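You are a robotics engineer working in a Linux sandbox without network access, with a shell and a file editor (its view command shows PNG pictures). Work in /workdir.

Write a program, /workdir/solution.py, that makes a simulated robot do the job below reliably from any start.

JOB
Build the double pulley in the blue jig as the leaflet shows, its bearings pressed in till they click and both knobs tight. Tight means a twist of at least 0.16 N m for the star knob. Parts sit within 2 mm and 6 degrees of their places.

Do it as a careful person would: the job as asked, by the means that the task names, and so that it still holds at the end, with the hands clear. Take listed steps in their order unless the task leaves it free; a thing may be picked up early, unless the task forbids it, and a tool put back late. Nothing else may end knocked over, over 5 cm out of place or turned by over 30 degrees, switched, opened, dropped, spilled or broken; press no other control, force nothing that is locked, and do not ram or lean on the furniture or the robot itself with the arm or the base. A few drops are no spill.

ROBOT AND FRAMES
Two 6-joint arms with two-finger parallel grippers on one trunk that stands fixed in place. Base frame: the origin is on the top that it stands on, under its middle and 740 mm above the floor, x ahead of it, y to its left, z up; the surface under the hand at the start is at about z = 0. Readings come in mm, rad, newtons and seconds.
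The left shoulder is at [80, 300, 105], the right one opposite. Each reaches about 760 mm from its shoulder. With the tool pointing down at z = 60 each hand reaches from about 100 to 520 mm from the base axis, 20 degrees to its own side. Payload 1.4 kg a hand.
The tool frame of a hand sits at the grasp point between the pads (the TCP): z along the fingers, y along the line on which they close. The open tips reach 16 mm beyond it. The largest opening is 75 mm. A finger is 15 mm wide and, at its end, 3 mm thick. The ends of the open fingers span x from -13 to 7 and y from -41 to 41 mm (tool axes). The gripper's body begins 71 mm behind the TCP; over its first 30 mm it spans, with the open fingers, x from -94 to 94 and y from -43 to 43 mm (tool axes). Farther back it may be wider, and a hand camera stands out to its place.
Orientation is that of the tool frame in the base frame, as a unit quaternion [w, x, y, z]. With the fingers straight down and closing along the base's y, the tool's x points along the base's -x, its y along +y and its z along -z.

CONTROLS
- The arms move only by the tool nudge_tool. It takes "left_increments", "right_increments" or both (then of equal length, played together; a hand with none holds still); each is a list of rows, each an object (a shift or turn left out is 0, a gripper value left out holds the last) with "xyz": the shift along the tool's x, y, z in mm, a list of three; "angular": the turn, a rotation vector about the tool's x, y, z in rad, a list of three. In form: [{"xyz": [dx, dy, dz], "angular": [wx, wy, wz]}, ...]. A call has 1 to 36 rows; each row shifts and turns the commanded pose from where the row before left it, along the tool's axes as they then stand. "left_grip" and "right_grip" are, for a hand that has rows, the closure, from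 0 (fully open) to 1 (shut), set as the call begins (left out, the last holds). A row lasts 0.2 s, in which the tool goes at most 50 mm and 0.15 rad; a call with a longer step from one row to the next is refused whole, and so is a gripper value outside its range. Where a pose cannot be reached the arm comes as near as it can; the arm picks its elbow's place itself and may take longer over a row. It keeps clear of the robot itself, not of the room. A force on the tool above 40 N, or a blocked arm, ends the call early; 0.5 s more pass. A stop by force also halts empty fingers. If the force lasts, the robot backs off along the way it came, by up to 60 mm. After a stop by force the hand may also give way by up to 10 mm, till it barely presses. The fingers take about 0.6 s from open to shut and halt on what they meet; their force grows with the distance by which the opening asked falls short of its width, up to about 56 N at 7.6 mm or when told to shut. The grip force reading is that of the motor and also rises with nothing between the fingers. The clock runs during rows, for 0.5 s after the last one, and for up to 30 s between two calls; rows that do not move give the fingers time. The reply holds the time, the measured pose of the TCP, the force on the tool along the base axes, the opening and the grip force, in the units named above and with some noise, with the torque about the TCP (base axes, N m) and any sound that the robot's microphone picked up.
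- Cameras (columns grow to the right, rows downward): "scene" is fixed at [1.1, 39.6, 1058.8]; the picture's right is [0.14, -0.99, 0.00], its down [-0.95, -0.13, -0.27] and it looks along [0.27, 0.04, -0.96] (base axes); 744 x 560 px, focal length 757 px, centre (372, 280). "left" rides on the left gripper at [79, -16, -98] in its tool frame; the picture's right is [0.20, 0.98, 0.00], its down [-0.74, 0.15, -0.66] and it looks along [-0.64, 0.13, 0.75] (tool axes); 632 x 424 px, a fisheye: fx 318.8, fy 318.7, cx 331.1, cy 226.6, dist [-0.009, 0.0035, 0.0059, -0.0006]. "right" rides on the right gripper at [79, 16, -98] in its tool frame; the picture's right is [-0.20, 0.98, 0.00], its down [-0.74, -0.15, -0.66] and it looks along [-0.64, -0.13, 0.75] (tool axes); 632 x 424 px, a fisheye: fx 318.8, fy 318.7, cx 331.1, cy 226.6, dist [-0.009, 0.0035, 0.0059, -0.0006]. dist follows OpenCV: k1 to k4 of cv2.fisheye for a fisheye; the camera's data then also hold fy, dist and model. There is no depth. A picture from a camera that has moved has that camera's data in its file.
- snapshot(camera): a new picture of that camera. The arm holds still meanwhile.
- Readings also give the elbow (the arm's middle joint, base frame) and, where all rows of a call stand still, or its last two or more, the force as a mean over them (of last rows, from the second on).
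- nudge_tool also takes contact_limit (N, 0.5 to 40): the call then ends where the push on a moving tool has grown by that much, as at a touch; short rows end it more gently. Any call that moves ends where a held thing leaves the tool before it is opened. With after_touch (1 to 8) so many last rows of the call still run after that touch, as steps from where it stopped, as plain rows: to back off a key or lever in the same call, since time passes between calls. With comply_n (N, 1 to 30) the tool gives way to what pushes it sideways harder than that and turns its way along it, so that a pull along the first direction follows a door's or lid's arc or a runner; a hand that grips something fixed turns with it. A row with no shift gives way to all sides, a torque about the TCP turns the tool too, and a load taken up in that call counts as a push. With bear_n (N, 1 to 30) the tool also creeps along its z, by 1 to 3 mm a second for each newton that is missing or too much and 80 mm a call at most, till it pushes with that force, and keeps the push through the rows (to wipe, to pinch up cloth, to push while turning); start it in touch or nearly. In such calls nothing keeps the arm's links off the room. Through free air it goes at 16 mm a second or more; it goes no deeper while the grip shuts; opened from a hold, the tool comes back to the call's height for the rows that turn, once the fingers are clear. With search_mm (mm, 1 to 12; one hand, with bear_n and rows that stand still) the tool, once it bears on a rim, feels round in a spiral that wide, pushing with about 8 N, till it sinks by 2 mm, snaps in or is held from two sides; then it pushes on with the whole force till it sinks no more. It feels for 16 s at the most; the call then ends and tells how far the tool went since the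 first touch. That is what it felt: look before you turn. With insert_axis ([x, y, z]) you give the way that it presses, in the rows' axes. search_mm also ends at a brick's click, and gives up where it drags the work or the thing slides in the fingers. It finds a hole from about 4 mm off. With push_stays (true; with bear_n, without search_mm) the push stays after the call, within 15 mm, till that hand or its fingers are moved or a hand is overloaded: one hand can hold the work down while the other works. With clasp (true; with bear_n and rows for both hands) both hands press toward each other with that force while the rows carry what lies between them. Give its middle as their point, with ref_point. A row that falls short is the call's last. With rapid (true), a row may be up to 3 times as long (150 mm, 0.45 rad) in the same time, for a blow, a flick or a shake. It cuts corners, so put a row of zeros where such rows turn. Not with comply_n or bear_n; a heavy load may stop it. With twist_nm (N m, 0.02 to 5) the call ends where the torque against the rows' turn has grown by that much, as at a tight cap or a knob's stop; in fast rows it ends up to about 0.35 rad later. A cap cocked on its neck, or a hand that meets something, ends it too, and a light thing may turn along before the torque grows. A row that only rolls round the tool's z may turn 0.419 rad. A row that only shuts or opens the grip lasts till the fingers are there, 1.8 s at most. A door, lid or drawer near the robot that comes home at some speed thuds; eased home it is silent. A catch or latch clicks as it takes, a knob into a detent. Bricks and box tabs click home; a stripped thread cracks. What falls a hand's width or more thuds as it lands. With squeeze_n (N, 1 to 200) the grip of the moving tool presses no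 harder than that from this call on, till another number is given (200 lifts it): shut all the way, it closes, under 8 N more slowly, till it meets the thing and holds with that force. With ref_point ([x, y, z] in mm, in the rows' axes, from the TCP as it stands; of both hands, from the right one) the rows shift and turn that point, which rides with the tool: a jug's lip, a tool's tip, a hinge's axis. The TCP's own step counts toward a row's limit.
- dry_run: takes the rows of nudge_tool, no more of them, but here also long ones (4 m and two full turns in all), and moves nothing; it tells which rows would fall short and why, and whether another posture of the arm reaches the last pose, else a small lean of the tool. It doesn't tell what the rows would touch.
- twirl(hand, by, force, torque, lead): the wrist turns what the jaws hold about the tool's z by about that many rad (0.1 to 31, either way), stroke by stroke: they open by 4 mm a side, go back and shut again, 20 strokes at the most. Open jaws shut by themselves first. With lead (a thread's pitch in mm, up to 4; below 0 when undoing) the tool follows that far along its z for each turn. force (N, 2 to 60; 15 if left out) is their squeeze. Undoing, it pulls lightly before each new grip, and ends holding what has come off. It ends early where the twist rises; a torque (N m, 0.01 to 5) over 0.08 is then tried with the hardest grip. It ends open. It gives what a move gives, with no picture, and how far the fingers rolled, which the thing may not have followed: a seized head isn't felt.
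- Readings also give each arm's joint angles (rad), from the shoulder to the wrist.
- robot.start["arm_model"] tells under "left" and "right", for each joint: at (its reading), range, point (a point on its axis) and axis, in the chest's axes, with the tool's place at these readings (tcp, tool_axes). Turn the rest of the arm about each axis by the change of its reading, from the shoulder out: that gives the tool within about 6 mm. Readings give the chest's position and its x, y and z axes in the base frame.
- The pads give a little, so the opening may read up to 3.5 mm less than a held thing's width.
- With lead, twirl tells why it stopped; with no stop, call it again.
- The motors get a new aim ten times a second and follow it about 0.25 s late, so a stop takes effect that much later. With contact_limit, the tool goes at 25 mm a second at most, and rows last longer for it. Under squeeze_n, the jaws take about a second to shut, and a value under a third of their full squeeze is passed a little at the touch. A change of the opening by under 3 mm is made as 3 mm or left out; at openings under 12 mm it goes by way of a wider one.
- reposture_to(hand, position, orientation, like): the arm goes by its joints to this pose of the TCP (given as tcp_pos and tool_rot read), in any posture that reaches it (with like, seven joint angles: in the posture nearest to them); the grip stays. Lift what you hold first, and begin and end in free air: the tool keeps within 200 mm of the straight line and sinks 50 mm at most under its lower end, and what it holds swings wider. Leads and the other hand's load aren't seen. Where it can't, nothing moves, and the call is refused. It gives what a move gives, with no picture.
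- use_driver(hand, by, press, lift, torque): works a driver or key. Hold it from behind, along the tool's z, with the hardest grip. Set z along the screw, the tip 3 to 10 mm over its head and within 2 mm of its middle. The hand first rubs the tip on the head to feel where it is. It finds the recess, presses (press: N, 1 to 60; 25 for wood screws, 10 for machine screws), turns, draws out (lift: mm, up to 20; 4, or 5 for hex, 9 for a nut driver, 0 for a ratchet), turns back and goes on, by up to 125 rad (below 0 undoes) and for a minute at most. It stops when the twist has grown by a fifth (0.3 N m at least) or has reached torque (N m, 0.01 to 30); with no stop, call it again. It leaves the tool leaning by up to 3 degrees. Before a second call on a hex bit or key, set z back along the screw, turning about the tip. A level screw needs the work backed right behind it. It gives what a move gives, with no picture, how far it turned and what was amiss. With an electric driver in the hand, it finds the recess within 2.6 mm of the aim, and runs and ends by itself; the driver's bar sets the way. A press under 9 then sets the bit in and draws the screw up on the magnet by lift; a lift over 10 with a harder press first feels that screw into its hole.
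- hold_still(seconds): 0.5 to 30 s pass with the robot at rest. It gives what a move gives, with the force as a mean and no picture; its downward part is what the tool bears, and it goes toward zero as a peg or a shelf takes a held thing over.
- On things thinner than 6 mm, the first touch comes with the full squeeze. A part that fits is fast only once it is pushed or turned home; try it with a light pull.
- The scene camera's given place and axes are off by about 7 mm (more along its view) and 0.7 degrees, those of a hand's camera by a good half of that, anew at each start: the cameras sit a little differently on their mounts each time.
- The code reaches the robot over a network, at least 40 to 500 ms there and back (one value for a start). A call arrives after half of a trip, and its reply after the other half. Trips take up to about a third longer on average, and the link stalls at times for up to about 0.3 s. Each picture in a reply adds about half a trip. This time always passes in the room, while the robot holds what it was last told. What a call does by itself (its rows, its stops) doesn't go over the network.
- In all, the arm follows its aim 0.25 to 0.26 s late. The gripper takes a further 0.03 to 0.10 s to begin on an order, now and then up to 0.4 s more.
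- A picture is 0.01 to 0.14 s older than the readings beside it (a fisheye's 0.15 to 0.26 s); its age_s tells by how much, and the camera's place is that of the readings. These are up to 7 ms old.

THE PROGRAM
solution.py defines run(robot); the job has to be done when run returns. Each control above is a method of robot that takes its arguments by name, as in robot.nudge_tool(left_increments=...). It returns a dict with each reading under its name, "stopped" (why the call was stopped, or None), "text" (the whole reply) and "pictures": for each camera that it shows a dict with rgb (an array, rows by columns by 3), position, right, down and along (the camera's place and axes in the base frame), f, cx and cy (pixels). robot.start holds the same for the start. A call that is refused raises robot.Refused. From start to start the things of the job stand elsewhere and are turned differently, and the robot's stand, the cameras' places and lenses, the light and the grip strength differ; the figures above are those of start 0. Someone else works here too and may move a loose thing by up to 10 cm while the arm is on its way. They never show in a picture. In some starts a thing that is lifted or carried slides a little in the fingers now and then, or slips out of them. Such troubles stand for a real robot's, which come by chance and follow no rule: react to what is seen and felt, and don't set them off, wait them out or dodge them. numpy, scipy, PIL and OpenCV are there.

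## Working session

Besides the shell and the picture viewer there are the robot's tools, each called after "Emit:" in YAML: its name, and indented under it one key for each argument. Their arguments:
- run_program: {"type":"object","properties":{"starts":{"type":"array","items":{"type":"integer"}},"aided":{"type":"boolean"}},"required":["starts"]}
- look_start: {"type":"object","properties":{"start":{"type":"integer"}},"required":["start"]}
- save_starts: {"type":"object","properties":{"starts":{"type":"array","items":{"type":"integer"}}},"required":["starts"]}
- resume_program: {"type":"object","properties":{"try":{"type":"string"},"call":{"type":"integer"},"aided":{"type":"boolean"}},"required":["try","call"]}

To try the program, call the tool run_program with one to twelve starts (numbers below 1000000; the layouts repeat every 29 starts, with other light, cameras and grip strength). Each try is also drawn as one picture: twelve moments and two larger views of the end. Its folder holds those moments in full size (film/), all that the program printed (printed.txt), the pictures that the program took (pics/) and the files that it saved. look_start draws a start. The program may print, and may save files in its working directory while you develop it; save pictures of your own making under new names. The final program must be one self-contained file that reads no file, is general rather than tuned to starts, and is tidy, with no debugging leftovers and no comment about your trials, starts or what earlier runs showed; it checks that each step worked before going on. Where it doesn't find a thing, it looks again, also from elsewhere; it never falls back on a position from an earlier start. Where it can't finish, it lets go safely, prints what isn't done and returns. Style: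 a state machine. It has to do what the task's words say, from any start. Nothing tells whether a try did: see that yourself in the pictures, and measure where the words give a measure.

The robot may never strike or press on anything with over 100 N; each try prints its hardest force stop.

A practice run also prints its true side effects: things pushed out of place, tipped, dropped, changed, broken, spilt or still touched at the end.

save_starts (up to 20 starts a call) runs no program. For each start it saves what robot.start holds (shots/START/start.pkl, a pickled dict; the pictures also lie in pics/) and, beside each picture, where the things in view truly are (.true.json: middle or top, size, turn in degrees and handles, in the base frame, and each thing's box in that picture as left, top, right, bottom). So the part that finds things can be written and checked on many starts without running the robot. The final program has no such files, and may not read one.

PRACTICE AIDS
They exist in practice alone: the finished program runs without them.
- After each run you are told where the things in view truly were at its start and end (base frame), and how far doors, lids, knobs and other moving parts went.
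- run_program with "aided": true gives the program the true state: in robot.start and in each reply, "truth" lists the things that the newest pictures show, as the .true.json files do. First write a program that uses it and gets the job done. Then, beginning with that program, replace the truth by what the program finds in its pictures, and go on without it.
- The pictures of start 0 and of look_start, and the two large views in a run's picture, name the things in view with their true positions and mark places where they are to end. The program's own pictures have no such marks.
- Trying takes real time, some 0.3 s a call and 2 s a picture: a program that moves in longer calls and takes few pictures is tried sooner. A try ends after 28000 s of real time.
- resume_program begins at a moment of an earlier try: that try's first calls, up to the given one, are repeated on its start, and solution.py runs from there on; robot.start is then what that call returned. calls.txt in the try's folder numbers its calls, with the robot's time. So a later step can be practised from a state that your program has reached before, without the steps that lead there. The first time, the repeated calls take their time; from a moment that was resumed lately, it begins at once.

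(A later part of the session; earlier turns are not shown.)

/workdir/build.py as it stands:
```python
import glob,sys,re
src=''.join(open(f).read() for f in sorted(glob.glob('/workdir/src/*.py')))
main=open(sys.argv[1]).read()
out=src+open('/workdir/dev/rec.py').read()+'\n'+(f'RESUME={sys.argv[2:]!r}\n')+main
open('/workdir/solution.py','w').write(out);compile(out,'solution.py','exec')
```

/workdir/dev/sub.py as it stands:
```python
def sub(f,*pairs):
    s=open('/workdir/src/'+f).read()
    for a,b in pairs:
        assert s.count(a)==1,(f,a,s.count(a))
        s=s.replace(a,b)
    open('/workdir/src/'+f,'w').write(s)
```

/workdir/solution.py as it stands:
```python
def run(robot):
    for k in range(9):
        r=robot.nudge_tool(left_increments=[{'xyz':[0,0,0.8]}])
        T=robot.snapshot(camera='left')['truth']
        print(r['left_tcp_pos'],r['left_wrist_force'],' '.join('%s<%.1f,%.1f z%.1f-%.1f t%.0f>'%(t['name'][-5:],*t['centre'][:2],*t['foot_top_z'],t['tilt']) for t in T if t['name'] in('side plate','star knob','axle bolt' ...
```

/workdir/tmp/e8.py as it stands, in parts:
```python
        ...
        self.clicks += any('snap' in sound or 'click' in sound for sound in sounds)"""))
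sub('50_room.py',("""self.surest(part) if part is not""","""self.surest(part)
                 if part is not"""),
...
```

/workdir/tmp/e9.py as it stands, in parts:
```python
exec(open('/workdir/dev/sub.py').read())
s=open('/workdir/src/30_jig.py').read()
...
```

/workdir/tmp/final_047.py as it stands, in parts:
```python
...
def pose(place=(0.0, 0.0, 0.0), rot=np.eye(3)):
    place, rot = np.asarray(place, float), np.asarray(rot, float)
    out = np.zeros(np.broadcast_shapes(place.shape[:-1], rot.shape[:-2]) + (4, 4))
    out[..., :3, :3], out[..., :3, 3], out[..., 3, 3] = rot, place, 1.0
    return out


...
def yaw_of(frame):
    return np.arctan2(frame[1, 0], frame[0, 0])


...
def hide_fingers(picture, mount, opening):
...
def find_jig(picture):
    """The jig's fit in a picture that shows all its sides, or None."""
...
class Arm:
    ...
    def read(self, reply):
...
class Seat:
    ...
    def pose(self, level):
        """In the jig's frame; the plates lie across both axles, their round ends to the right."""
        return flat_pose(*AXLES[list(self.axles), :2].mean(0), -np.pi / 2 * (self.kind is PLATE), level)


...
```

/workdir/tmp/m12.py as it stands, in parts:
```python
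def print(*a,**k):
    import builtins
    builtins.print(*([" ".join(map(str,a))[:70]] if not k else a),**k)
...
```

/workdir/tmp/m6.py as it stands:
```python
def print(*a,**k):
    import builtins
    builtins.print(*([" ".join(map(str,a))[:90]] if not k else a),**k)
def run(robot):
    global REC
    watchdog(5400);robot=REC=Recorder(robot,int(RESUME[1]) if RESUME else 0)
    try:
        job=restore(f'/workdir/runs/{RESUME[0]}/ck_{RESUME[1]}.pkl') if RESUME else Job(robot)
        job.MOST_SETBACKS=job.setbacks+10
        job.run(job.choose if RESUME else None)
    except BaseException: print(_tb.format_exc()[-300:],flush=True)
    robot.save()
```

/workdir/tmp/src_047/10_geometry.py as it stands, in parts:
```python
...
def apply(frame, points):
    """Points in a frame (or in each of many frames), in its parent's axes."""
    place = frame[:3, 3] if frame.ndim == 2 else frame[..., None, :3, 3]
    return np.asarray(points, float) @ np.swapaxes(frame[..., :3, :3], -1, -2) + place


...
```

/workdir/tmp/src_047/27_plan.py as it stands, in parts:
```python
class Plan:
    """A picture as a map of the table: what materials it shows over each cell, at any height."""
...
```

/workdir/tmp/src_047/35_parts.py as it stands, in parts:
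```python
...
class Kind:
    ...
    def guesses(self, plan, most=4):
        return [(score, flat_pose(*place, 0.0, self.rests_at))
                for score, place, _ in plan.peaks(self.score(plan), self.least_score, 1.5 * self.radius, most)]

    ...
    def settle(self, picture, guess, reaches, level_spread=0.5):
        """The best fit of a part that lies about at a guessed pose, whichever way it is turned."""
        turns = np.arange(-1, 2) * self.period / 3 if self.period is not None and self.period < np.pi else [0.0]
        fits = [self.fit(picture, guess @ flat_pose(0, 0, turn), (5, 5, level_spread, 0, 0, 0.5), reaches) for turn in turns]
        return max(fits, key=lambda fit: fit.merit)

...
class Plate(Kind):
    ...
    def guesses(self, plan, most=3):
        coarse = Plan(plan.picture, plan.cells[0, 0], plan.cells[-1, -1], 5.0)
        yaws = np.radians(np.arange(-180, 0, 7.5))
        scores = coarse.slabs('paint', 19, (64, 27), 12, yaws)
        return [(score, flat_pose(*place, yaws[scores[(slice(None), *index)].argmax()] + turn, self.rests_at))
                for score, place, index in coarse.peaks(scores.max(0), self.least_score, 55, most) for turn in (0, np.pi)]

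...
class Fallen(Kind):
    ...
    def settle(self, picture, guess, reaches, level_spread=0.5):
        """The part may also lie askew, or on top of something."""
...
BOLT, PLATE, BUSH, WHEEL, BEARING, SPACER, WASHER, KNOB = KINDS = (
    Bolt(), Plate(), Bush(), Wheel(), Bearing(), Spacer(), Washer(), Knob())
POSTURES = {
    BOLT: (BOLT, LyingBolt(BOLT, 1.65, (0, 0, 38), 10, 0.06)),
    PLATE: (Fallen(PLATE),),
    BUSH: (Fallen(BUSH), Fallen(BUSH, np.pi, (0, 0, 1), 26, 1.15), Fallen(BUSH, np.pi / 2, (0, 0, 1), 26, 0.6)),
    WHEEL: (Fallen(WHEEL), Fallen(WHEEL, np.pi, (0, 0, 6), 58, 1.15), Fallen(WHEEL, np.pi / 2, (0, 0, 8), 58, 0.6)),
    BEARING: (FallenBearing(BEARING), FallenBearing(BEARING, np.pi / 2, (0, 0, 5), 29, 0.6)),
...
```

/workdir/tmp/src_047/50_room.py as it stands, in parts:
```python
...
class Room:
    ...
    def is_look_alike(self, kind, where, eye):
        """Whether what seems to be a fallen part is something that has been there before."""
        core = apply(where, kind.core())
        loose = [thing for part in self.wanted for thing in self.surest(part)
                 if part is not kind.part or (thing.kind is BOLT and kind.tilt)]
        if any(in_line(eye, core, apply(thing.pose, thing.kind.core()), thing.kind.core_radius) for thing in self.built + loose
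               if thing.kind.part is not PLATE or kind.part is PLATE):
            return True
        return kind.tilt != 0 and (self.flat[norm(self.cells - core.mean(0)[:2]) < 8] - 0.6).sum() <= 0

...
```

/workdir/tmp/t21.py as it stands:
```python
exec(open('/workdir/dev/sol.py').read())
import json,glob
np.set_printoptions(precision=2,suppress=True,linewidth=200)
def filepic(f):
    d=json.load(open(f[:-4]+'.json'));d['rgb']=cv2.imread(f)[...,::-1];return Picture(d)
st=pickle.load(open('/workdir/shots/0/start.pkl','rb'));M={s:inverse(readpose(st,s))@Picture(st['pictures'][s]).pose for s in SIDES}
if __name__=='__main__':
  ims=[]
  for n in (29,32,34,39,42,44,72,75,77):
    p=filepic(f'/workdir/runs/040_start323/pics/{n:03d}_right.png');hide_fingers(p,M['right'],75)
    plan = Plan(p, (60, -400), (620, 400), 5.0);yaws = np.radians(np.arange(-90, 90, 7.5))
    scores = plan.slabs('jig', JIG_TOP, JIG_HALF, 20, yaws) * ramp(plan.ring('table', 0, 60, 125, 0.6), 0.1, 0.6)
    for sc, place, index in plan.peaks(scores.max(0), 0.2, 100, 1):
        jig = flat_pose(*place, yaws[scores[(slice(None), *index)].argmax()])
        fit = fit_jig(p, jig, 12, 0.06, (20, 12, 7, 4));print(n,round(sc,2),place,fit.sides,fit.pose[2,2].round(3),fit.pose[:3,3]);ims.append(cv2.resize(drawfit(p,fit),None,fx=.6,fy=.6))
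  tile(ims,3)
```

```bash
cd /workdir && python3 -c "
import cv2,numpy as np
ims=[cv2.resize(cv2.imread(f'runs/047_start330/pics/{n}_left.png'),None,fx=.65,fy=.65) for n in (521,526,528,530,532,535)]
cv2.imwrite('tmp/a.png',np.vstack([np.hstack(ims[:3]),np.hstack(ims[3:])]))"; sed -n 1,165p src/35_parts.py; sed -n 280,432p src/35_parts.py
```

```text
# ----------------------------------------------------------------------------
# The parts. A part's frame lies in the middle of its underside, z up.
# ----------------------------------------------------------------------------

class Kind:
    """A kind of part: its measures, how it shows on a map of the table, and its edges."""

    name = ''
    radius = height = 0.0
    rests_at = off_centre = 0.0
    core_radius = 12.0
    period = None
    least_score = 0.25
    least_share = 0.55
    press_opening = press_level = 0.0
    grip_turn = 6
    material, pieces, rims = '', (), ()
    tilt = 0.0

    @property
    def part(self):
        return self

    def score(self, plan):
        """For each cell, how much the map looks like this part standing there."""
        raise NotImplementedError

    def outline(self, eye):
        """The part's edges as seen from a point in its frame."""
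        raise NotImplementedError

    def any_outline(self, eye):
        """The edges that show from any side: those of the part's pieces, and the rims on the face toward the eye."""
        outline = silhouette(self.pieces, eye)
        for radius, level, *sides in self.rims:
            if (eye[2] - level) * np.sign(level - 1) > 0.45 * norm(eye):
                shaded = sides[1:] == ['darker', True]
                outline.circle(radius, level, *sides, keep=averted(eye, 0.3) if shaded else None, count=60 if shaded else 24)
        return outline

    def underside(self):
        return ring(self.radius, 0.0, 8)

    def core(self):
        """Points along the part's axis."""
        return np.linspace(0, self.height, 7)[:, None] * UP

    def guesses(self, plan, most=4):
        return [(score, flat_pose(*place, 0.0, self.rests_at))
                for score, place, _ in plan.peaks(self.score(plan), self.least_score, 1.5 * self.radius, most)]

    def fit(self, picture, part, spread, reaches, pivot=None):
        """The part in a picture, if it may be off its pose by spread: shifts and turns in the pivot's axes."""
        pivot, spread = part if pivot is None else pivot, np.array(spread, float)
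        before, after = inverse(picture.pose) @ pivot, inverse(pivot) @ part
        free = np.eye(6)[(spread > 0) & ((np.arange(6) < 5) | (self.period is not None))]
        outline = self.outline(inverse(before @ after)[:3, 3])
        return Fit(picture, outline, lambda x: before @ small_pose(x @ free) @ after, free @ spread, reaches, 1.5)

    def settle(self, picture, guess, reaches, level_spread=0.5):
        """The best fit of a part that lies about at a guessed pose, whichever way it is turned."""
        turns = np.arange(-1, 2) * self.period / 3 if self.period is not None and self.period < np.pi else [0.0]
        fits = [self.fit(picture, guess @ flat_pose(0, 0, turn), (5, 5, level_spread, 0, 0, 0.5), reaches) for turn in turns]
        return max(fits, key=lambda fit: fit.merit)

    def grip(self, yaw, pitch):
        """The hand's poses in the part's frame when it grips the part."""
        rot, slope, rise = tool_rot(yaw, pitch), np.abs(np.tan(pitch)) + 1e-6, self.touch_level - self.tip_level
        ahead = np.where(pitch >= 0, rise * slope - np.minimum(0.5 * rise * (slope + 1 / slope), PAD_HALF),
                         np.minimum(0.35 * rise / slope, PAD_HALF)) - self.off_centre
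        lowest_corner = np.stack([ahead * np.cos(yaw), ahead * np.sin(yaw), self.tip_level + 0 * ahead], -1)
        return pose(lowest_corner - np.where(pitch >= 0, PAD_HALF, -PAD_HALF)[..., None] * rot[..., 0] - TIP * rot[..., 2], rot)


def facing(eye, least):
    """Chooses the outward directions that point toward an eye by more than least."""
    return lambda out: out[:, :2] @ eye[:2] > least * norm(eye[:2])


def averted(eye, least):
    return facing(-eye, least)


class Bolt(Kind):
    name, radius, height, period = 'axle bolt', 10.0, 51.0, np.pi / 3
    tip_level, touch_level, width, gape = 17.0, 24.0, 10.0, 30.0
    least_score, least_share = 0.25, 0.6
    pieces = (rod(4.9, 6.2, 51, 16), 'any', 'lighter'), (rod(9.8, 0, 6.2, 6), 'any', 'lighter')
    material = 'steel glare'

    def score(self, plan):
        head = ramp(plan.ring('steel', 6.4, 5, 8.5), 0.15, 0.7) * plan.ring('table', 3, 14, 19, 0.6)
        return head * plan.ring('grey black', 45, 0, 4) * (1 - 0.7 * plan.ring('grey black', 47, 10.5, 13.5))

    def outline(self, eye):
        outline = Outline()
        for outward in HEX_FLATS:
            if outward @ eye > -0.85 * norm(eye[:2]) or norm(eye[:2]) < 0.05 * eye[2]:
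                middle, along = 8.5 * outward + 6.2 * UP, 3.4 * np.cross(UP, outward)
                outline.line(middle - along, middle + along, outward, 'steel', 'other', 5)
        across = np.cross(UP, eye) / norm(eye[:2])
        for outward in (across, -across):
            outline.line(4.9 * outward + 38 * UP, 4.9 * outward + 49 * UP, outward, 'grey black', 'other', 6)
        return outline.circle(4.4, 50.8, 'grey black', 'other', keep=averted(eye, 0.4), count=20)


class Plate(Kind):
    name, radius, height, rests_at, period = 'side plate', 67.0, 3.0, 16.0, 2 * np.pi
    tip_level, touch_level, width, gape = -2.0, 1.5, 55.6, 72.0
    least_score, press_opening, press_level, grip_turn = 0.5, 6.0, 3.0, 180
    pieces = (np.array([(x, y, z) for x in (-66, 66) for y in (-27.8, 27.8) for z in (0, 3)]), 'paint', 'other'),
    material = 'paint'
    holes = np.array([[40.0, 0, 0], [-40.0, 0, 0]])
    shape = np.array([27.8, 67.8, 67.8, 14.0, 5.4])

    def any_outline(self, eye):
        return self.outline(eye)

    def underside(self):
        return np.array([(x, y, 0.0) for x in (-66, -33, 0, 33, 66) for y in (-26, 26)])

    def guesses(self, plan, most=3):
        coarse = Plan(plan.picture, plan.cells[0, 0], plan.cells[-1, -1], 5.0)
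        yaws = np.radians(np.arange(-180, 0, 7.5))
        scores = coarse.slabs('paint', 19, (64, 27), 12, yaws)
        return [(score, flat_pose(*place, yaws[scores[(slice(None), *index)].argmax()] + turn, self.rests_at))
                for score, place, index in coarse.peaks(scores.max(0), self.least_score, 55, most) for turn in (0, np.pi)]

    def outline(self, eye):
        half, nose, tail, corner, hole = self.shape
        edge = Outline().circle(half, 3, 'paint', 'other', keep=lambda out: out[:, 0] > 0, count=32, centre=(nose - half, 0))
        edge.line((-tail, corner - half + 2, 3), (-tail, half - corner - 2, 3), (-1, 0, 0), 'paint', 'other', 5)
        for sign in (-1, 1):
            edge.line((corner - tail, sign * half, 3), (nose - half, sign * half, 3), (0, sign, 0), 'paint', 'other', 16)
            edge.circle(corner, 3, 'paint', 'other', keep=lambda out: (out[:, 0] < 0) & (sign * out[:, 1] > 0),
                        count=24, centre=(corner - tail, sign * (half - corner)))
        edge.points[((eye - edge.points) * edge.outward).sum(1) > 0, 2] = 0
        for centre in self.holes:
            edge.circle(hole, 3, 'paint', 'other', True, facing(eye - centre, 0.0), 16, centre[:2])
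        return edge


class Bush(Kind):
    name, radius, height = 'flanged bush', 13.0, 9.0
    tip_level, touch_level, width, gape = 4.8, 7.2, 15.0, 32.0
    press_opening, press_level = 19.0, 2.5
    pieces = (rod(12.9, 0, 2.4), 'brass glare', 'other'), (rod(7.5, 2.4, 8.7), 'brass glare', 'other')
    material = 'brass glare'
    rims = (5.4, 0, 'brass glare', 'any', True), (5.4, 8.5, 'brass glare', 'any', True)

    def score(self, plan):
        flange = plan.ring('brass', 2, 8, 12) + 0.6 * plan.ring('glare', 2, 8, 12) * ramp(plan.ring('brass', 5, 0, 14), 0, 0.1)
        return flange * plan.ring('table', 0, 17, 22, 0.6)

    def outline(self, eye):
        if norm(eye) > 175:
            outline = Outline().circle(13, 0, 'brass glare', 'other', keep=facing(eye, 0))
            outline.circle(13, 2.5, 'brass glare', 'other', keep=lambda out: averted(eye, 0)(out) & ~averted(eye, 0.85)(out))
            return outline.circle(5.4, 8.5, 'brass glare', 'darker', True, count=16)
        sides, slant = ('brass glare black', 'table jig paint'), norm(eye[:2]) / eye[2]
        outline = Outline().circle(12.9, 0, 'brass glare', 'other', keep=facing(eye, 0.6))
        outline.circle(12.9, 1.3, *sides, keep=lambda out: facing(eye, -0.3)(out) & ~facing(eye, 0.6)(out))
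        if slant > 0.9:
            outline.circle(12.9, 2.3, *sides, keep=lambda out: averted(eye, 0.3)(out) & ~averted(eye, 0.75)(out))
            return outline.circle(7.5, 8.5, *sides, keep=averted(eye, 0.6), count=40)

    least_share = 0.6

    def __init__(self, part, tilt=0.0, middle=(0, 0, 0), width=0.0, rights_within=0.0):
        self.whole, self.name, self.tilt, self.rights_within = part, part.name, tilt, rights_within
        rot, corners = spin(1, tilt), np.vstack([piece[0] for piece in part.pieces])
        self.lie = pose((-(rot @ middle)[0], 0, -(corners @ rot[2]).min()), rot)
        self.corners = apply(self.lie, corners)
        self.radius, self.height = norm(self.corners[:, :2]).max(), self.corners[:, 2].max()
        self.period, self.grip_turn = (part.period, part.grip_turn) if tilt in (0, np.pi) else (2 * np.pi, 180)
        if tilt:
            self.touch_level = apply(self.lie, middle)[2]
            self.tip_level, self.width, self.gape = max(self.touch_level - 6, 1.0), width, min(width + 22, 75.0)
        else:
            self.touch_level, self.tip_level, self.width, self.gape = part.touch_level, part.tip_level, part.width, part.gape
            self.off_centre = part.off_centre

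    @property
    def part(self):
        return self.whole

    def underside(self):
        return self.corners[::len(self.corners) // 24 + 1] if self.tilt else self.part.underside()

    def core(self):
        return apply(self.lie, self.part.core())

    def guesses(self, plan, most=4):
        low, high = self.corners.min(0), self.corners.max(0)
        middle, half = (low + high) * [0.5, 0, 0], (high - low)[:2] * [0.43, 0.2 if self.part is BOLT else 0.4]
        yaws = np.radians(np.arange(0, 180, 15)) if self.grip_turn == 180 else np.zeros(1)
        scores = plan.slabs(self.part.material, 0.6 * self.height, half, 14, yaws)
        scores *= 0.4 + 0.6 * plan.ring(GROUND, 0, 0.8 * self.radius, self.radius + 16, 0.6) ** 2
        return [(score, flat_pose(*place, yaws[scores[(slice(None), *index)].argmax()] + turn) @ pose(-middle))
                for score, place, index in plan.peaks(scores.max(0), self.least_score, self.radius, most)
                for turn in ((0, np.pi) if len(yaws) > 1 else (0,))]

    def outline(self, eye):
        return Outline().include(self.part.any_outline(apply(inverse(self.lie), eye)), self.lie)

    def edge(self, picture, part):
        """The outer edge, as a picture has it for a pose of this frame."""
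        eye = apply(inverse(part @ self.lie), picture.pose[:3, 3])
        return Outline().include(silhouette(self.part.pieces, eye), self.lie)

    def settle(self, picture, guess, reaches, level_spread=0.5):
        """The part may also lie askew, or on top of something."""
        rough = super().settle(picture, guess, reaches, level_spread)
        flat = self.fit(picture, rough.pose, (3, 3, level_spread, 0, 0, 0.3), (4, 2))
        askew = flat
        for steps in (reaches, (3, 2)):
            askew = self.fit(picture, askew.pose, (14, 14, 14, 0.25, 0.25, 0.3), steps)
        edge = self.edge(picture, askew.pose)
        askew.merit -= 0.15 * picture.share('table', apply(askew.pose, edge.points + 3 * edge.outward)) - 0.03
        fit = askew if askew.merit > flat.merit and -3 < askew.pose[2, 3] < 55 and askew.pose[2, 2] > 0.8 else flat
        plain = self.stands_out(picture, askew.pose)
        fit.share, fit.merit = plain * fit.share, plain * fit.merit
        return fit

    def stands_out(self, picture, part):
        """From 0 to 1: whether a picture has the part's own colours within its edge, and ground around it."""
        edge = self.edge(picture, part)
        around, within = (apply(part, edge.points + step * edge.outward) for step in (3, -2))
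        return (ramp(picture.share(GROUND, around), 0.2, 0.55) * ramp(picture.share(self.part.material, within), 0.1, 0.3)
                * ramp(-picture.share('jig', within), -0.8, -0.45))


class FallenBearing(Fallen):
    """It is told by its seals."""

    def guesses(self, plan, most=4):
        if self.tilt:
            return super().guesses(plan, most)
        peaks = plan.peaks(BEARING.seal_score(plan), self.least_score, 20, most)
        return [(score, flat_pose(*place)) for score, place, _ in peaks]

    def outline(self, eye):
        return super().outline(eye) if self.tilt else BEARING.outline(eye)

    def stands_out(self, picture, part):
        level = BEARING.height * (apply(inverse(part @ self.lie), picture.pose[:3, 3])[2] > 0)
        seal, bore = (picture.share('seal', apply(part @ self.lie, ring(radius, level, 24))) for radius in (10.1, 5))
        return ramp(seal - bore, 0.1, 0.3)


class LyingBolt(Fallen):
    least_score = 0.2

    def settle(self, picture, guess, reaches, level_spread=0.5):
        """What shows beside its shank tells how high it lies; a plate there may be on its rest or on the table."""
        fit, eye = self.place_by_areas(picture, guess, 9.0), picture.pose[:3, 3]
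        beside = apply(fit.pose, np.column_stack(mesh(np.arange(-20, 13, 4), (-9, 9), 0)))
        ground, plate = JIG_TOP * min(2 * picture.share('jig wood', beside), 1), picture.share('paint', beside)
        sight = (eye - fit.pose[:3, 3]) / (eye[2] - fit.pose[2, 3])
        levels = {ground + plate * (PLATE.height + under) for under in (0, PLATE.rests_at)}
        fits = [self.place_by_areas(picture, shifted(fit.pose, (level - fit.pose[2, 3]) * sight), 4.5) for level in levels]
        return max(fits, key=lambda fit: fit.merit)

    def place_by_areas(self, picture, guess, reach):
        """Its flanks mirror the ground, so its bright ridge, its head and the ground around it are fitted, not edges."""
        colours, view, edge = Colours(picture.rgb(0.7)), picture.open_view(), self.edge(picture, guess)
        x, y, yaw = mesh(*[np.arange(-reach, reach + 0.1, 1.5)] * 2, np.arange(-0.25, 0.26, 0.05))
        poses = guess @ pose(np.stack([x, y, 0 * x], -1), spin(2, yaw))

        def mean(image, points):
            pixels = picture.project(apply(poses, points))
            return picture.sample((image * view).astype(np.float32), pixels).sum(-1) / max(len(points), 1)

        around = Colours(picture.sample(picture.rgb(), picture.project(apply(guess, edge.points + 9 * edge.outward))))
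        usual = {name: np.average(around.value, weights=around[name] + 1e-6) + 1e-3 for name in GROUND.split()}
        plain = np.max([colours[name] * ramp(colours.value / value, 0.72, 0.92) for name, value in usual.items()], 0)
        ridge = apply(self.lie, np.linspace(2, 49, 24)[:, None] * UP) + 3.5 * UP
        head = (edge.points - 1.5 * edge.outward)[apply(inverse(self.lie), edge.points)[:, 2] < 6.3]
        scores = (mean(colours[BOLT.material], ridge) * ramp(mean(colours[GROUND], edge.points + 4 * edge.outward), 0.5, 0.85)
                  * (0.3 + 0.7 * mean(1 - plain, head)) * (0.5 + 0.5 * mean(plain, edge.points + 2.5 * edge.outward)))
        best = poses[scores.argmax()]
        return SimpleNamespace(pose=best, local=inverse(picture.pose) @ best, share=1.2 * scores.max(), merit=0.6 * scores.max())


GROUND = 'table wood jig paint'
BOLT, PLATE, BUSH, WHEEL, BEARING, SPACER, WASHER, KNOB = KINDS = (
    Bolt(), Plate(), Bush(), Wheel(), Bearing(), Spacer(), Washer(), Knob())
POSTURES = {
    BOLT: (BOLT, LyingBolt(BOLT, 1.65, (0, 0, 38), 10, 0.06)),
    PLATE: (Fallen(PLATE),),
    BUSH: (Fallen(BUSH), Fallen(BUSH, np.pi, (0, 0, 1), 26, 1.15), Fallen(BUSH, np.pi / 2, (0, 0, 1), 26, 0.6)),
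    WHEEL: (Fallen(WHEEL), Fallen(WHEEL, np.pi, (0, 0, 6), 58, 1.15), Fallen(WHEEL, np.pi / 2, (0, 0, 8), 58, 0.6)),
    BEARING: (FallenBearing(BEARING), FallenBearing(BEARING, np.pi / 2, (0, 0, 5), 29, 0.6)),
    SPACER: (Fallen(SPACER), Fallen(SPACER, np.pi / 2, (0, 0, 4), 20, 0.6)),
    WASHER: (Fallen(WASHER),),
    KNOB: (Fallen(KNOB), Fallen(KNOB, np.pi, (0, 0, 12), 35, 1.6), Fallen(KNOB, 1.06, (-4.5, 0, 14), 35, 0.2),
           Fallen(KNOB, np.pi / 2, (-4.5, 0, 14), 35, 0.2), Fallen(KNOB, -np.pi / 2, (-4.5, 0, 14), 35, 0.2))}


def in_line(eye, core, other, within):
    """Whether an eye has the middle of one part's core in line with another's core."""
    sight = core.mean(0) - eye
    return norm(np.cross(other - eye, sight / norm(sight))).min() < within


def find_parts(picture, kinds, middle, reach):
    """The parts that a picture shows within reach of a point: their kinds, scores and fits."""
    plan, fits, found = Plan(picture, middle[:2] - reach, middle[:2] + reach, 2.0), [], []
    for kind in kinds:
        reaches = (16, 8, 4, 2) if kind.part is PLATE else (5, 2) if kind in KINDS else (10, 5, 2)
        fits += [(kind, score, kind.settle(picture, guess, reaches)) for score, guess in kind.guesses(plan)]
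    for kind, score, fit in sorted(fits, key=lambda entry: -entry[2].merit):
        eye, core = picture.pose[:3, 3], apply(fit.pose, kind.core())
        if fit.share >= kind.least_share and not any(
                in_line(eye, core, apply(known.pose, other.core()), max(14, kind.part.radius / 2))
                for other, _, known in found if other.part is kind.part):
            found.append((kind, score, fit))
    return found
```

View /workdir/tmp/a.png

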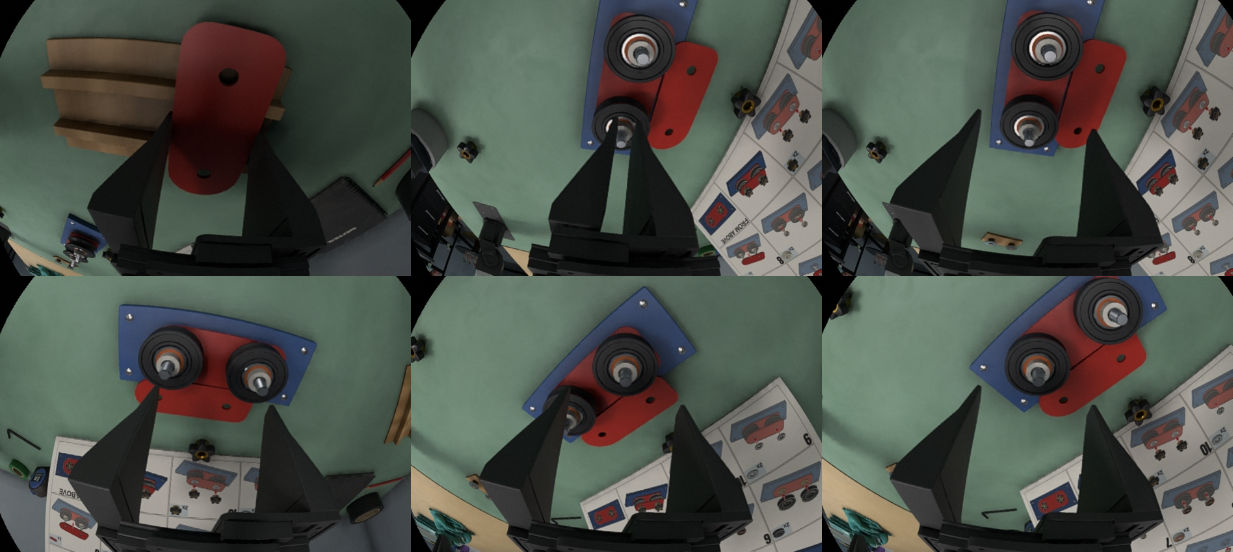

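```bash
cd /workdir && cp tmp/final_047.py solution.py && grep -n "class Plan" -A62 src/27_plan.py | sed 's/^[0-9]*-//' && cat > tmp/t30.py <<'E'
exec(open('/workdir/tmp/t21.py').read().split("if __name__")[0])
ims=[]
for n in (526,528,530,532,535):
    p=filepic(f'/workdir/runs/047_start330/pics/{n:03d}_left.png');hide_fingers(p,M['left'],12 if n==526 else 75)
    kind=POSTURES[PLATE][0];mid=np.array([330,125.]);plan=Plan(p,mid-170,mid+170,2.0)
    j=find_jig(p)
    print(n,None if j is None else (j.pose[:3,3],j.sides))
    for sc,g in kind.guesses(plan):
        f=kind.settle(p,g,(16,8,4,2));print('  ',round(sc,2),g[:2,3],round(np.degrees(yaw_of(g))),'->',f.pose[:3,3],round(f.share,2),round(f.merit,2),f.pose[2,2].round(2))
E
python3 tmp/t30.py; sed -n 272,282p src/35_parts.py
```

```text
1:class Plan:
    """A picture as a map of the table: what materials it shows over each cell, at any height."""

    def __init__(self, picture, low, high, cell):
        self.picture, self.cell = picture, cell
        self.cells = self.grid(low, high, cell)
        self.colours, self.view = Colours(picture.rgb(0.8)), picture.open_view()
        self.materials, self.levels = {}, {}

    @staticmethod
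    def grid(low, high, cell):
        return np.stack(np.meshgrid(*[np.arange(a, b, cell) for a, b in zip(low, high)], indexing='ij'), -1)

    def level(self, height):
        if height not in self.levels:
            points = np.dstack([self.cells, np.full(self.cells.shape[:2], height)])
            pixels = self.picture.project(points).astype(np.float32)
            self.levels[height] = pixels, cv2.remap(self.view, pixels, None, cv2.INTER_LINEAR)
        return self.levels[height]

    def layer(self, material, height, unseen):
        """How much each cell shows the material; cells out of view get the value unseen."""
        if material not in self.materials:
            self.materials[material] = self.colours[material].astype(np.float32)
        pixels, seen = self.level(height)
        return cv2.remap(self.materials[material], pixels, None, cv2.INTER_LINEAR) * seen + unseen * (1 - seen)

    def mean(self, layer, reach, shape):
        """For each cell, the layer's mean over the offsets (x, y) at which shape holds."""
        steps = np.arange(-np.ceil(reach / self.cell), np.ceil(reach / self.cell) + 1) * self.cell
        kernel = shape(*np.meshgrid(steps, steps, indexing='ij')).astype(np.float32)
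        return cv2.filter2D(layer, -1, kernel / kernel.sum(), borderType=cv2.BORDER_REPLICATE)

    def ring(self, material, height, inner, outer, unseen=0.3):
        return self.mean(self.layer(material, height, unseen), outer,
                         lambda x, y: (np.hypot(x, y) >= inner) & (np.hypot(x, y) <= outer))

    def slabs(self, material, height, half, margin, yaws):
        """For each yaw and cell, how well a box of the material, with none of it around, fits there."""
        layer, scores = self.layer(material, height, 0.35), []
        for yaw in yaws:
            def beyond(x, y):
                return np.maximum(np.abs(x * np.cos(yaw) + y * np.sin(yaw)) - half[0],
                                  np.abs(y * np.cos(yaw) - x * np.sin(yaw)) - half[1])
            reach = norm(half) + 1.5 * margin
            inside = self.mean(layer, reach, lambda x, y: beyond(x, y) < 0)
            around = self.mean(layer, reach, lambda x, y: (beyond(x, y) > 2) & (beyond(x, y) < margin))
            scores.append(inside * (1 - around))
        return np.array(scores)

    def peaks(self, score, least, apart, most=4):
        """The best cells of a score: its value, the place and the index."""
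        score, found = score.copy(), []
        while len(found) < most and score.max() > least:
            index = np.unravel_index(score.argmax(), score.shape)
            found.append((float(score[index]), self.cells[index], index))
            score[norm(self.cells - self.cells[index]) < apart] = 0
        return found


526 None
   0.48 [394. 121.] 90 -> [387.83 113.64  13.09] 0.58 0.42 0.96
   0.48 [394. 121.] -90 -> [389.2  112.21   9.52] 0.85 0.71 0.97
   0.33 [386.  49.] 75 -> [392.1   74.84   1.86] 0.37 0.3 0.98
   0.33 [386.  49.] -105 -> [393.93  61.13  -2.88] 0.34 0.28 0.98
   0.25 [322. 117.] 0 -> [321.71 123.1   -0.03] 0.05 0.04 1.0
   0.25 [322. 117.] 180 -> [325.17 122.17   0.  ] 0.06 0.06 1.0
528 None
   0.44 [394. 125.] 90 -> [389.29 112.98   8.68] 0.52 0.43 0.97
   0.44 [394. 125.] -90 -> [388.79 112.2    9.76] 0.83 0.69 0.97
   0.32 [384.  53.] 75 -> [392.1   71.78   1.87] 0.31 0.23 0.96
   0.32 [384.  53.] -105 -> [387.53  82.01  13.16] 0.36 0.3 0.95
530 None
   0.43 [394. 131.] 90 -> [392.85 112.65   2.73] 0.41 0.33 0.95
   0.43 [394. 131.] -90 -> [387.88 112.78   6.75] 0.64 0.57 0.97
   0.28 [394.  59.] 90 -> [388.08  79.71  10.02] 0.23 0.17 0.92
   0.28 [394.  59.] -90 -> [388.94  79.47   7.56] 0.24 0.19 0.94
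   0.26 [322. 125.] 15 -> [328.49 121.37   0.06] 0.02 0.02 1.0
   0.26 [322. 125.] -165 -> [327.2  125.13   0.02] 0.04 0.04 1.0
532 None
   0.49 [390.  99.] 90 -> [387.65 115.87   9.91] 0.38 0.3 0.93
   0.49 [390.  99.] -90 -> [387.15 112.4    6.71] 0.6 0.52 0.97
   0.32 [392. 171.] 90 -> [388.52 152.7    4.03] 0.26 0.21 0.88
   0.32 [392. 171.] -90 -> [389.53 144.51   1.11] 0.22 0.17 0.96
   0.25 [322. 123.] 165 -> [321.03 126.48   3.62] 0.08 0.05 0.99
   0.25 [322. 123.] -15 -> [322.1  121.02  -0.07] 0.06 0.05 1.0
535 None
   0.47 [396.  95.] 90 -> [390.75  93.99  -0.12] 0.21 0.18 1.0
   0.47 [396.  95.] -90 -> [388.04 111.3   10.25] 0.7 0.64 0.97
   0.33 [396. 167.] 90 -> [394.37 154.28   2.42] 0.25 0.2 0.93
   0.33 [396. 167.] -90 -> [393.99 147.92  -2.78] 0.22 0.16 0.99
   0.25 [330. 123.] 0 -> [328.74 121.9   -0.03] 0.05 0.05 1.0
   0.25 [330. 123.] 180 -> [330.92 124.05   0.03] 0.08 0.06 1.0
                               count=20, centre=(lobe - tip) * out[:2])
        return outline


class Fallen(Kind):
    """A part as it may lie after a fall, tipped about y. This frame lies on the table, under the point to grip it by.

    Let go with a tilt of no more than rights_within, the part falls onto a better side."""

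    least_share = 0.6
```

```bash
cd /workdir && cat dev/sub.py && python3 - <<'E'
exec(open('/workdir/dev/sub.py').read())
sub('50_room.py',("if thing.kind.part is not PLATE or kind.part is PLATE):","if (thing.kind.part is PLATE) == (kind.part is PLATE)):"))
E
cat > tmp/peek3.py <<'E'
import numpy as np
from scipy.spatial.transform import Rotation as R
def run(robot):
    r=robot.start;f=open('notes.txt','w')
    def rot(r):
        w,x,y,z=r['left_tool_rot'];return R.from_quat([x,y,z,w])
    R0=rot(r);home=np.array([328.6,162.8,83.8])
    def go(r,p,n=1):
        d=rot(r).inv().apply(p-r['left_tcp_pos'])/n;a=(rot(r).inv()*R0).as_rotvec()/n
        return robot.nudge_tool(left_increments=[{'xyz':d.tolist(),'angular':a.tolist()}]*n)
    def state():
        T=robot.snapshot(camera='right')['truth']+robot.snapshot(camera='left')['truth']
        return {(t['name'][-5:],t['centre'][1]>120):t for t in T if t['name'] in('side plate','star knob','washer') and t['foot_top_z'][1]>45}
    for k in range(24):
        n=(2,8,1)[k%3]
        r=go(r,home);r=go(r,home);p0=r['left_tcp_pos']
        for j in range(2): r=robot.nudge_tool(left_increments=[{'xyz':(rot(r).inv().apply([0,0,-3.1/n])).tolist()}]*n)
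        S=state()
        print(n,p0,r['left_tcp_pos'],r['left_wrist_force'][2],' '.join('%s<%d,%d z%d y%d>'%(k[0],*t['centre'][:2],t['foot_top_z'][0],t['yaw']) for k,t in sorted(S.items())),file=f,flush=True)
        if len(S)<3: break
E
cp tmp/peek3.py solution.py
```

```text
def sub(f,*pairs):
    s=open('/workdir/src/'+f).read()
    for a,b in pairs:
        assert s.count(a)==1,(f,a,s.count(a))
        s=s.replace(a,b)
    open('/workdir/src/'+f,'w').write(s)
```

Emit:
resume_program:
  try: "047_start334"
  call: 577
  aided: true

```text
start 334: the program ran to its end; ended at 1066 s after 144 calls; force stops 0; side effects: pulley knob is still touched; picture: runs/055_start334/film.png
truly, at the start (base frame, mm): side plate middle [333.0, 506.0, 18.0], turned -96.0 degrees; side plate middle [423.0, 495.0, 18.0], turned -96.0 degrees; axle bolt middle [322.0, 322.0, 26.0], turned 55.0 degrees; flanged bush middle [403.0, 299.0, 5.0], turned -86.0 degrees; pulley wheel middle [266.0, -57.0, 8.0], turned -175.0 degrees; spacer middle [379.0, -88.0, 4.0], turned -16.0 degrees; washer middle [298.0, -232.0, 17.0], turned -63.0 degrees; axle bolt middle [431.0, 122.0, 26.0], turned -16.0 degrees; flanged bush middle [391.0, 370.0, 5.0], turned 168.0 degrees; pulley wheel middle [442.0, -8.0, 8.0], turned 119.0 degrees; spacer middle [172.0, -15.0, 4.0], turned -109.0 degrees; washer middle [344.0, -208.0, 17.0], turned -63.0 degrees; ball bearing middle [142.0, -207.0, 5.0], turned -2.0 degrees; star knob middle [160.0, 223.0, 11.0], turned 55.0 degrees; ball bearing middle [240.0, 112.0, 5.0], turned 136.0 degrees; star knob middle [409.0, -196.0, 11.0], turned -15.0 degrees
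truly, at the end (base frame, mm): side plate middle [328.0, 126.0, 18.0], turned -91.0 degrees; side plate middle [329.0, 126.0, 48.0], turned -90.0 degrees; pulley wheel middle [328.0, 166.0, 30.0], turned -160.0 degrees; washer middle [328.0, 85.0, 51.0], turned -54.0 degrees; axle bolt middle [328.0, 85.0, 36.0], turned -30.0 degrees; pulley wheel middle [328.0, 86.0, 30.0], turned -177.0 degrees; washer middle [328.0, 166.0, 51.0], turned -19.0 degrees; star knob middle [328.0, 164.0, 72.0], turned -121.0 degrees; star knob middle [409.0, -196.0, 11.0], turned -15.0 degrees; washer pegs middle [321.0, -220.0, 10.0], turned -63.0 degrees; pulley leaflet middle [597.0, 125.0, 133.0], turned -90.0 degrees; enamel mug middle [568.0, -405.0, 40.0], turned 50.0 degrees; hex key middle [548.0, -235.0, 3.0], turned -115.0 degrees; plate rest middle [378.0, 501.0, 8.0], turned -96.0 degrees; tape measure middle [638.0, -205.0, 33.0], turned -70.0 degrees; insulating tape middle [668.0, -325.0, 10.0], turned -90.0 degrees
```

```bash
cd /workdir && cp tmp/final_047.py solution.py; cat runs/055_start334/notes.txt
```

```text
2 [328.3, 163.1, 83.7] [328.3, 163.2, 79.9] 5.0  knob<328,165 z61 y-121> asher<327,85 z49 y-55> asher<328,166 z49 y-4> plate<328,126 z46 y-90>
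8 [329.3, 162.6, 84.3] [328.4, 163.5, 79.9] 4.2  knob<328,165 z61 y-121> asher<328,86 z49 y-55> asher<328,166 z49 y-5> plate<328,126 z46 y-90>
1 [329.1, 162.4, 83.0] [328.8, 162.9, 79.7] 8.0  knob<328,165 z61 y-121> asher<328,85 z49 y-54> asher<328,165 z49 y-14> plate<328,125 z46 y-90>
2 [329.2, 162.9, 83.2] [328.1, 162.4, 79.8] 6.1  knob<328,165 z61 y-121> asher<328,85 z49 y-54> asher<328,165 z49 y-14> plate<328,125 z46 y-90>
8 [328.4, 163.1, 83.6] [328.3, 162.5, 79.9] 5.2  knob<328,164 z61 y-121> asher<328,85 z49 y-54> asher<328,165 z49 y-14> plate<328,125 z46 y-90>
1 [328.3, 162.1, 83.4] [329.1, 163.5, 79.7] 9.1  knob<328,165 z61 y-121> asher<328,85 z49 y-54> asher<328,165 z49 y-14> plate<328,125 z46 y-90>
2 [328.7, 162.9, 83.8] [328.6, 161.9, 80.1] 4.2  knob<328,165 z61 y-121> asher<328,85 z49 y-54> asher<328,165 z49 y-14> plate<328,125 z46 y-90>
8 [328.8, 163.2, 83.9] [327.9, 162.8, 80.1] 1.6  knob<327,165 z61 y-121> asher<328,85 z49 y-53> asher<328,165 z49 y-15> plate<328,126 z46 y-90>
1 [328.6, 163.1, 83.9] [329.3, 163.2, 80.0] 3.4  knob<328,165 z61 y-121> asher<328,85 z49 y-54> asher<328,165 z49 y-15> plate<328,126 z46 y-90>
2 [330.0, 162.9, 84.1] [329.1, 162.1, 79.6] 8.3  knob<328,164 z61 y-121> asher<328,85 z49 y-54> asher<328,165 z49 y-13> plate<328,125 z46 y-90>
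8 [327.8, 162.9, 83.7] [328.0, 162.4, 79.9] 4.9  knob<328,165 z61 y-121> asher<328,85 z49 y-53> asher<328,166 z49 y-13> plate<328,126 z46 y-89>
1 [329.5, 163.4, 84.1] [328.7, 163.1, 79.9] 5.7  knob<328,165 z61 y-121> asher<328,85 z49 y-54> asher<328,166 z49 y-13> plate<328,126 z46 y-90>
2 [329.1, 162.9, 83.3] [328.8, 162.6, 80.0] 6.6  knob<328,165 z61 y-121> asher<328,85 z49 y-54> asher<328,166 z49 y-13> plate<328,126 z46 y-90>
8 [328.9, 162.4, 83.7] [328.1, 162.7, 79.7] 5.0  knob<328,165 z61 y-121> asher<328,85 z49 y-54> asher<328,166 z49 y-13> plate<328,126 z46 y-90>
1 [329.1, 162.7, 82.6] [328.5, 162.8, 79.8] 6.5  knob<328,165 z61 y-121> asher<328,85 z49 y-54> asher<329,166 z49 y-13> plate<328,126 z46 y-90>
2 [328.8, 163.5, 83.6] [328.6, 163.8, 79.9] 4.2  knob<328,165 z61 y-121> asher<328,85 z49 y-54> asher<328,165 z49 y-13> plate<328,126 z46 y-90>
8 [328.7, 162.7, 83.0] [328.2, 162.8, 79.9] 6.3  knob<328,165 z61 y-121> asher<328,85 z49 y-54> asher<328,165 z49 y-13> plate<328,126 z46 y-90>
1 [329.9, 163.0, 84.2] [329.2, 163.0, 80.0] 3.6  knob<328,165 z61 y-121> asher<328,85 z49 y-54> asher<328,165 z49 y-12> plate<328,125 z46 y-90>
2 [329.3, 162.7, 83.9] [328.9, 162.7, 79.8] 5.5  knob<328,165 z61 y-121> asher<328,85 z49 y-54> asher<329,165 z49 y-18> plate<329,125 z46 y-90>
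8 [328.3, 162.8, 84.1] [328.2, 162.4, 80.1] 2.4  knob<328,165 z61 y-121> asher<328,85 z49 y-54> asher<329,166 z49 y-18> plate<329,125 z46 y-90>
1 [329.7, 162.7, 83.9] [328.7, 163.0, 80.0] 4.2  knob<328,165 z61 y-121> asher<328,85 z49 y-54> asher<328,166 z49 y-18> plate<328,126 z46 y-90>
2 [328.8, 162.8, 82.5] [328.6, 162.5, 79.6] 7.9  knob<328,165 z61 y-121> asher<328,85 z49 y-54> asher<328,165 z49 y-18> plate<329,126 z46 y-90>
8 [329.0, 164.2, 83.5] [328.4, 162.2, 79.8] 4.5  knob<328,164 z61 y-121> asher<328,85 z49 y-54> asher<328,166 z49 y-19> plate<329,126 z46 y-90>
1 [328.9, 162.7, 82.6] [328.7, 162.7, 79.7] 7.2  knob<328,164 z61 y-121> asher<328,85 z49 y-54> asher<328,166 z49 y-19> plate<329,126 z46 y-90>
```

```bash
cd /workdir && python3 final.py && cp solution.py tmp/final_056.py && python3 build.py tmp/m6.py
```

```text
lines 2690 longest 130 undefined []
unused []
```

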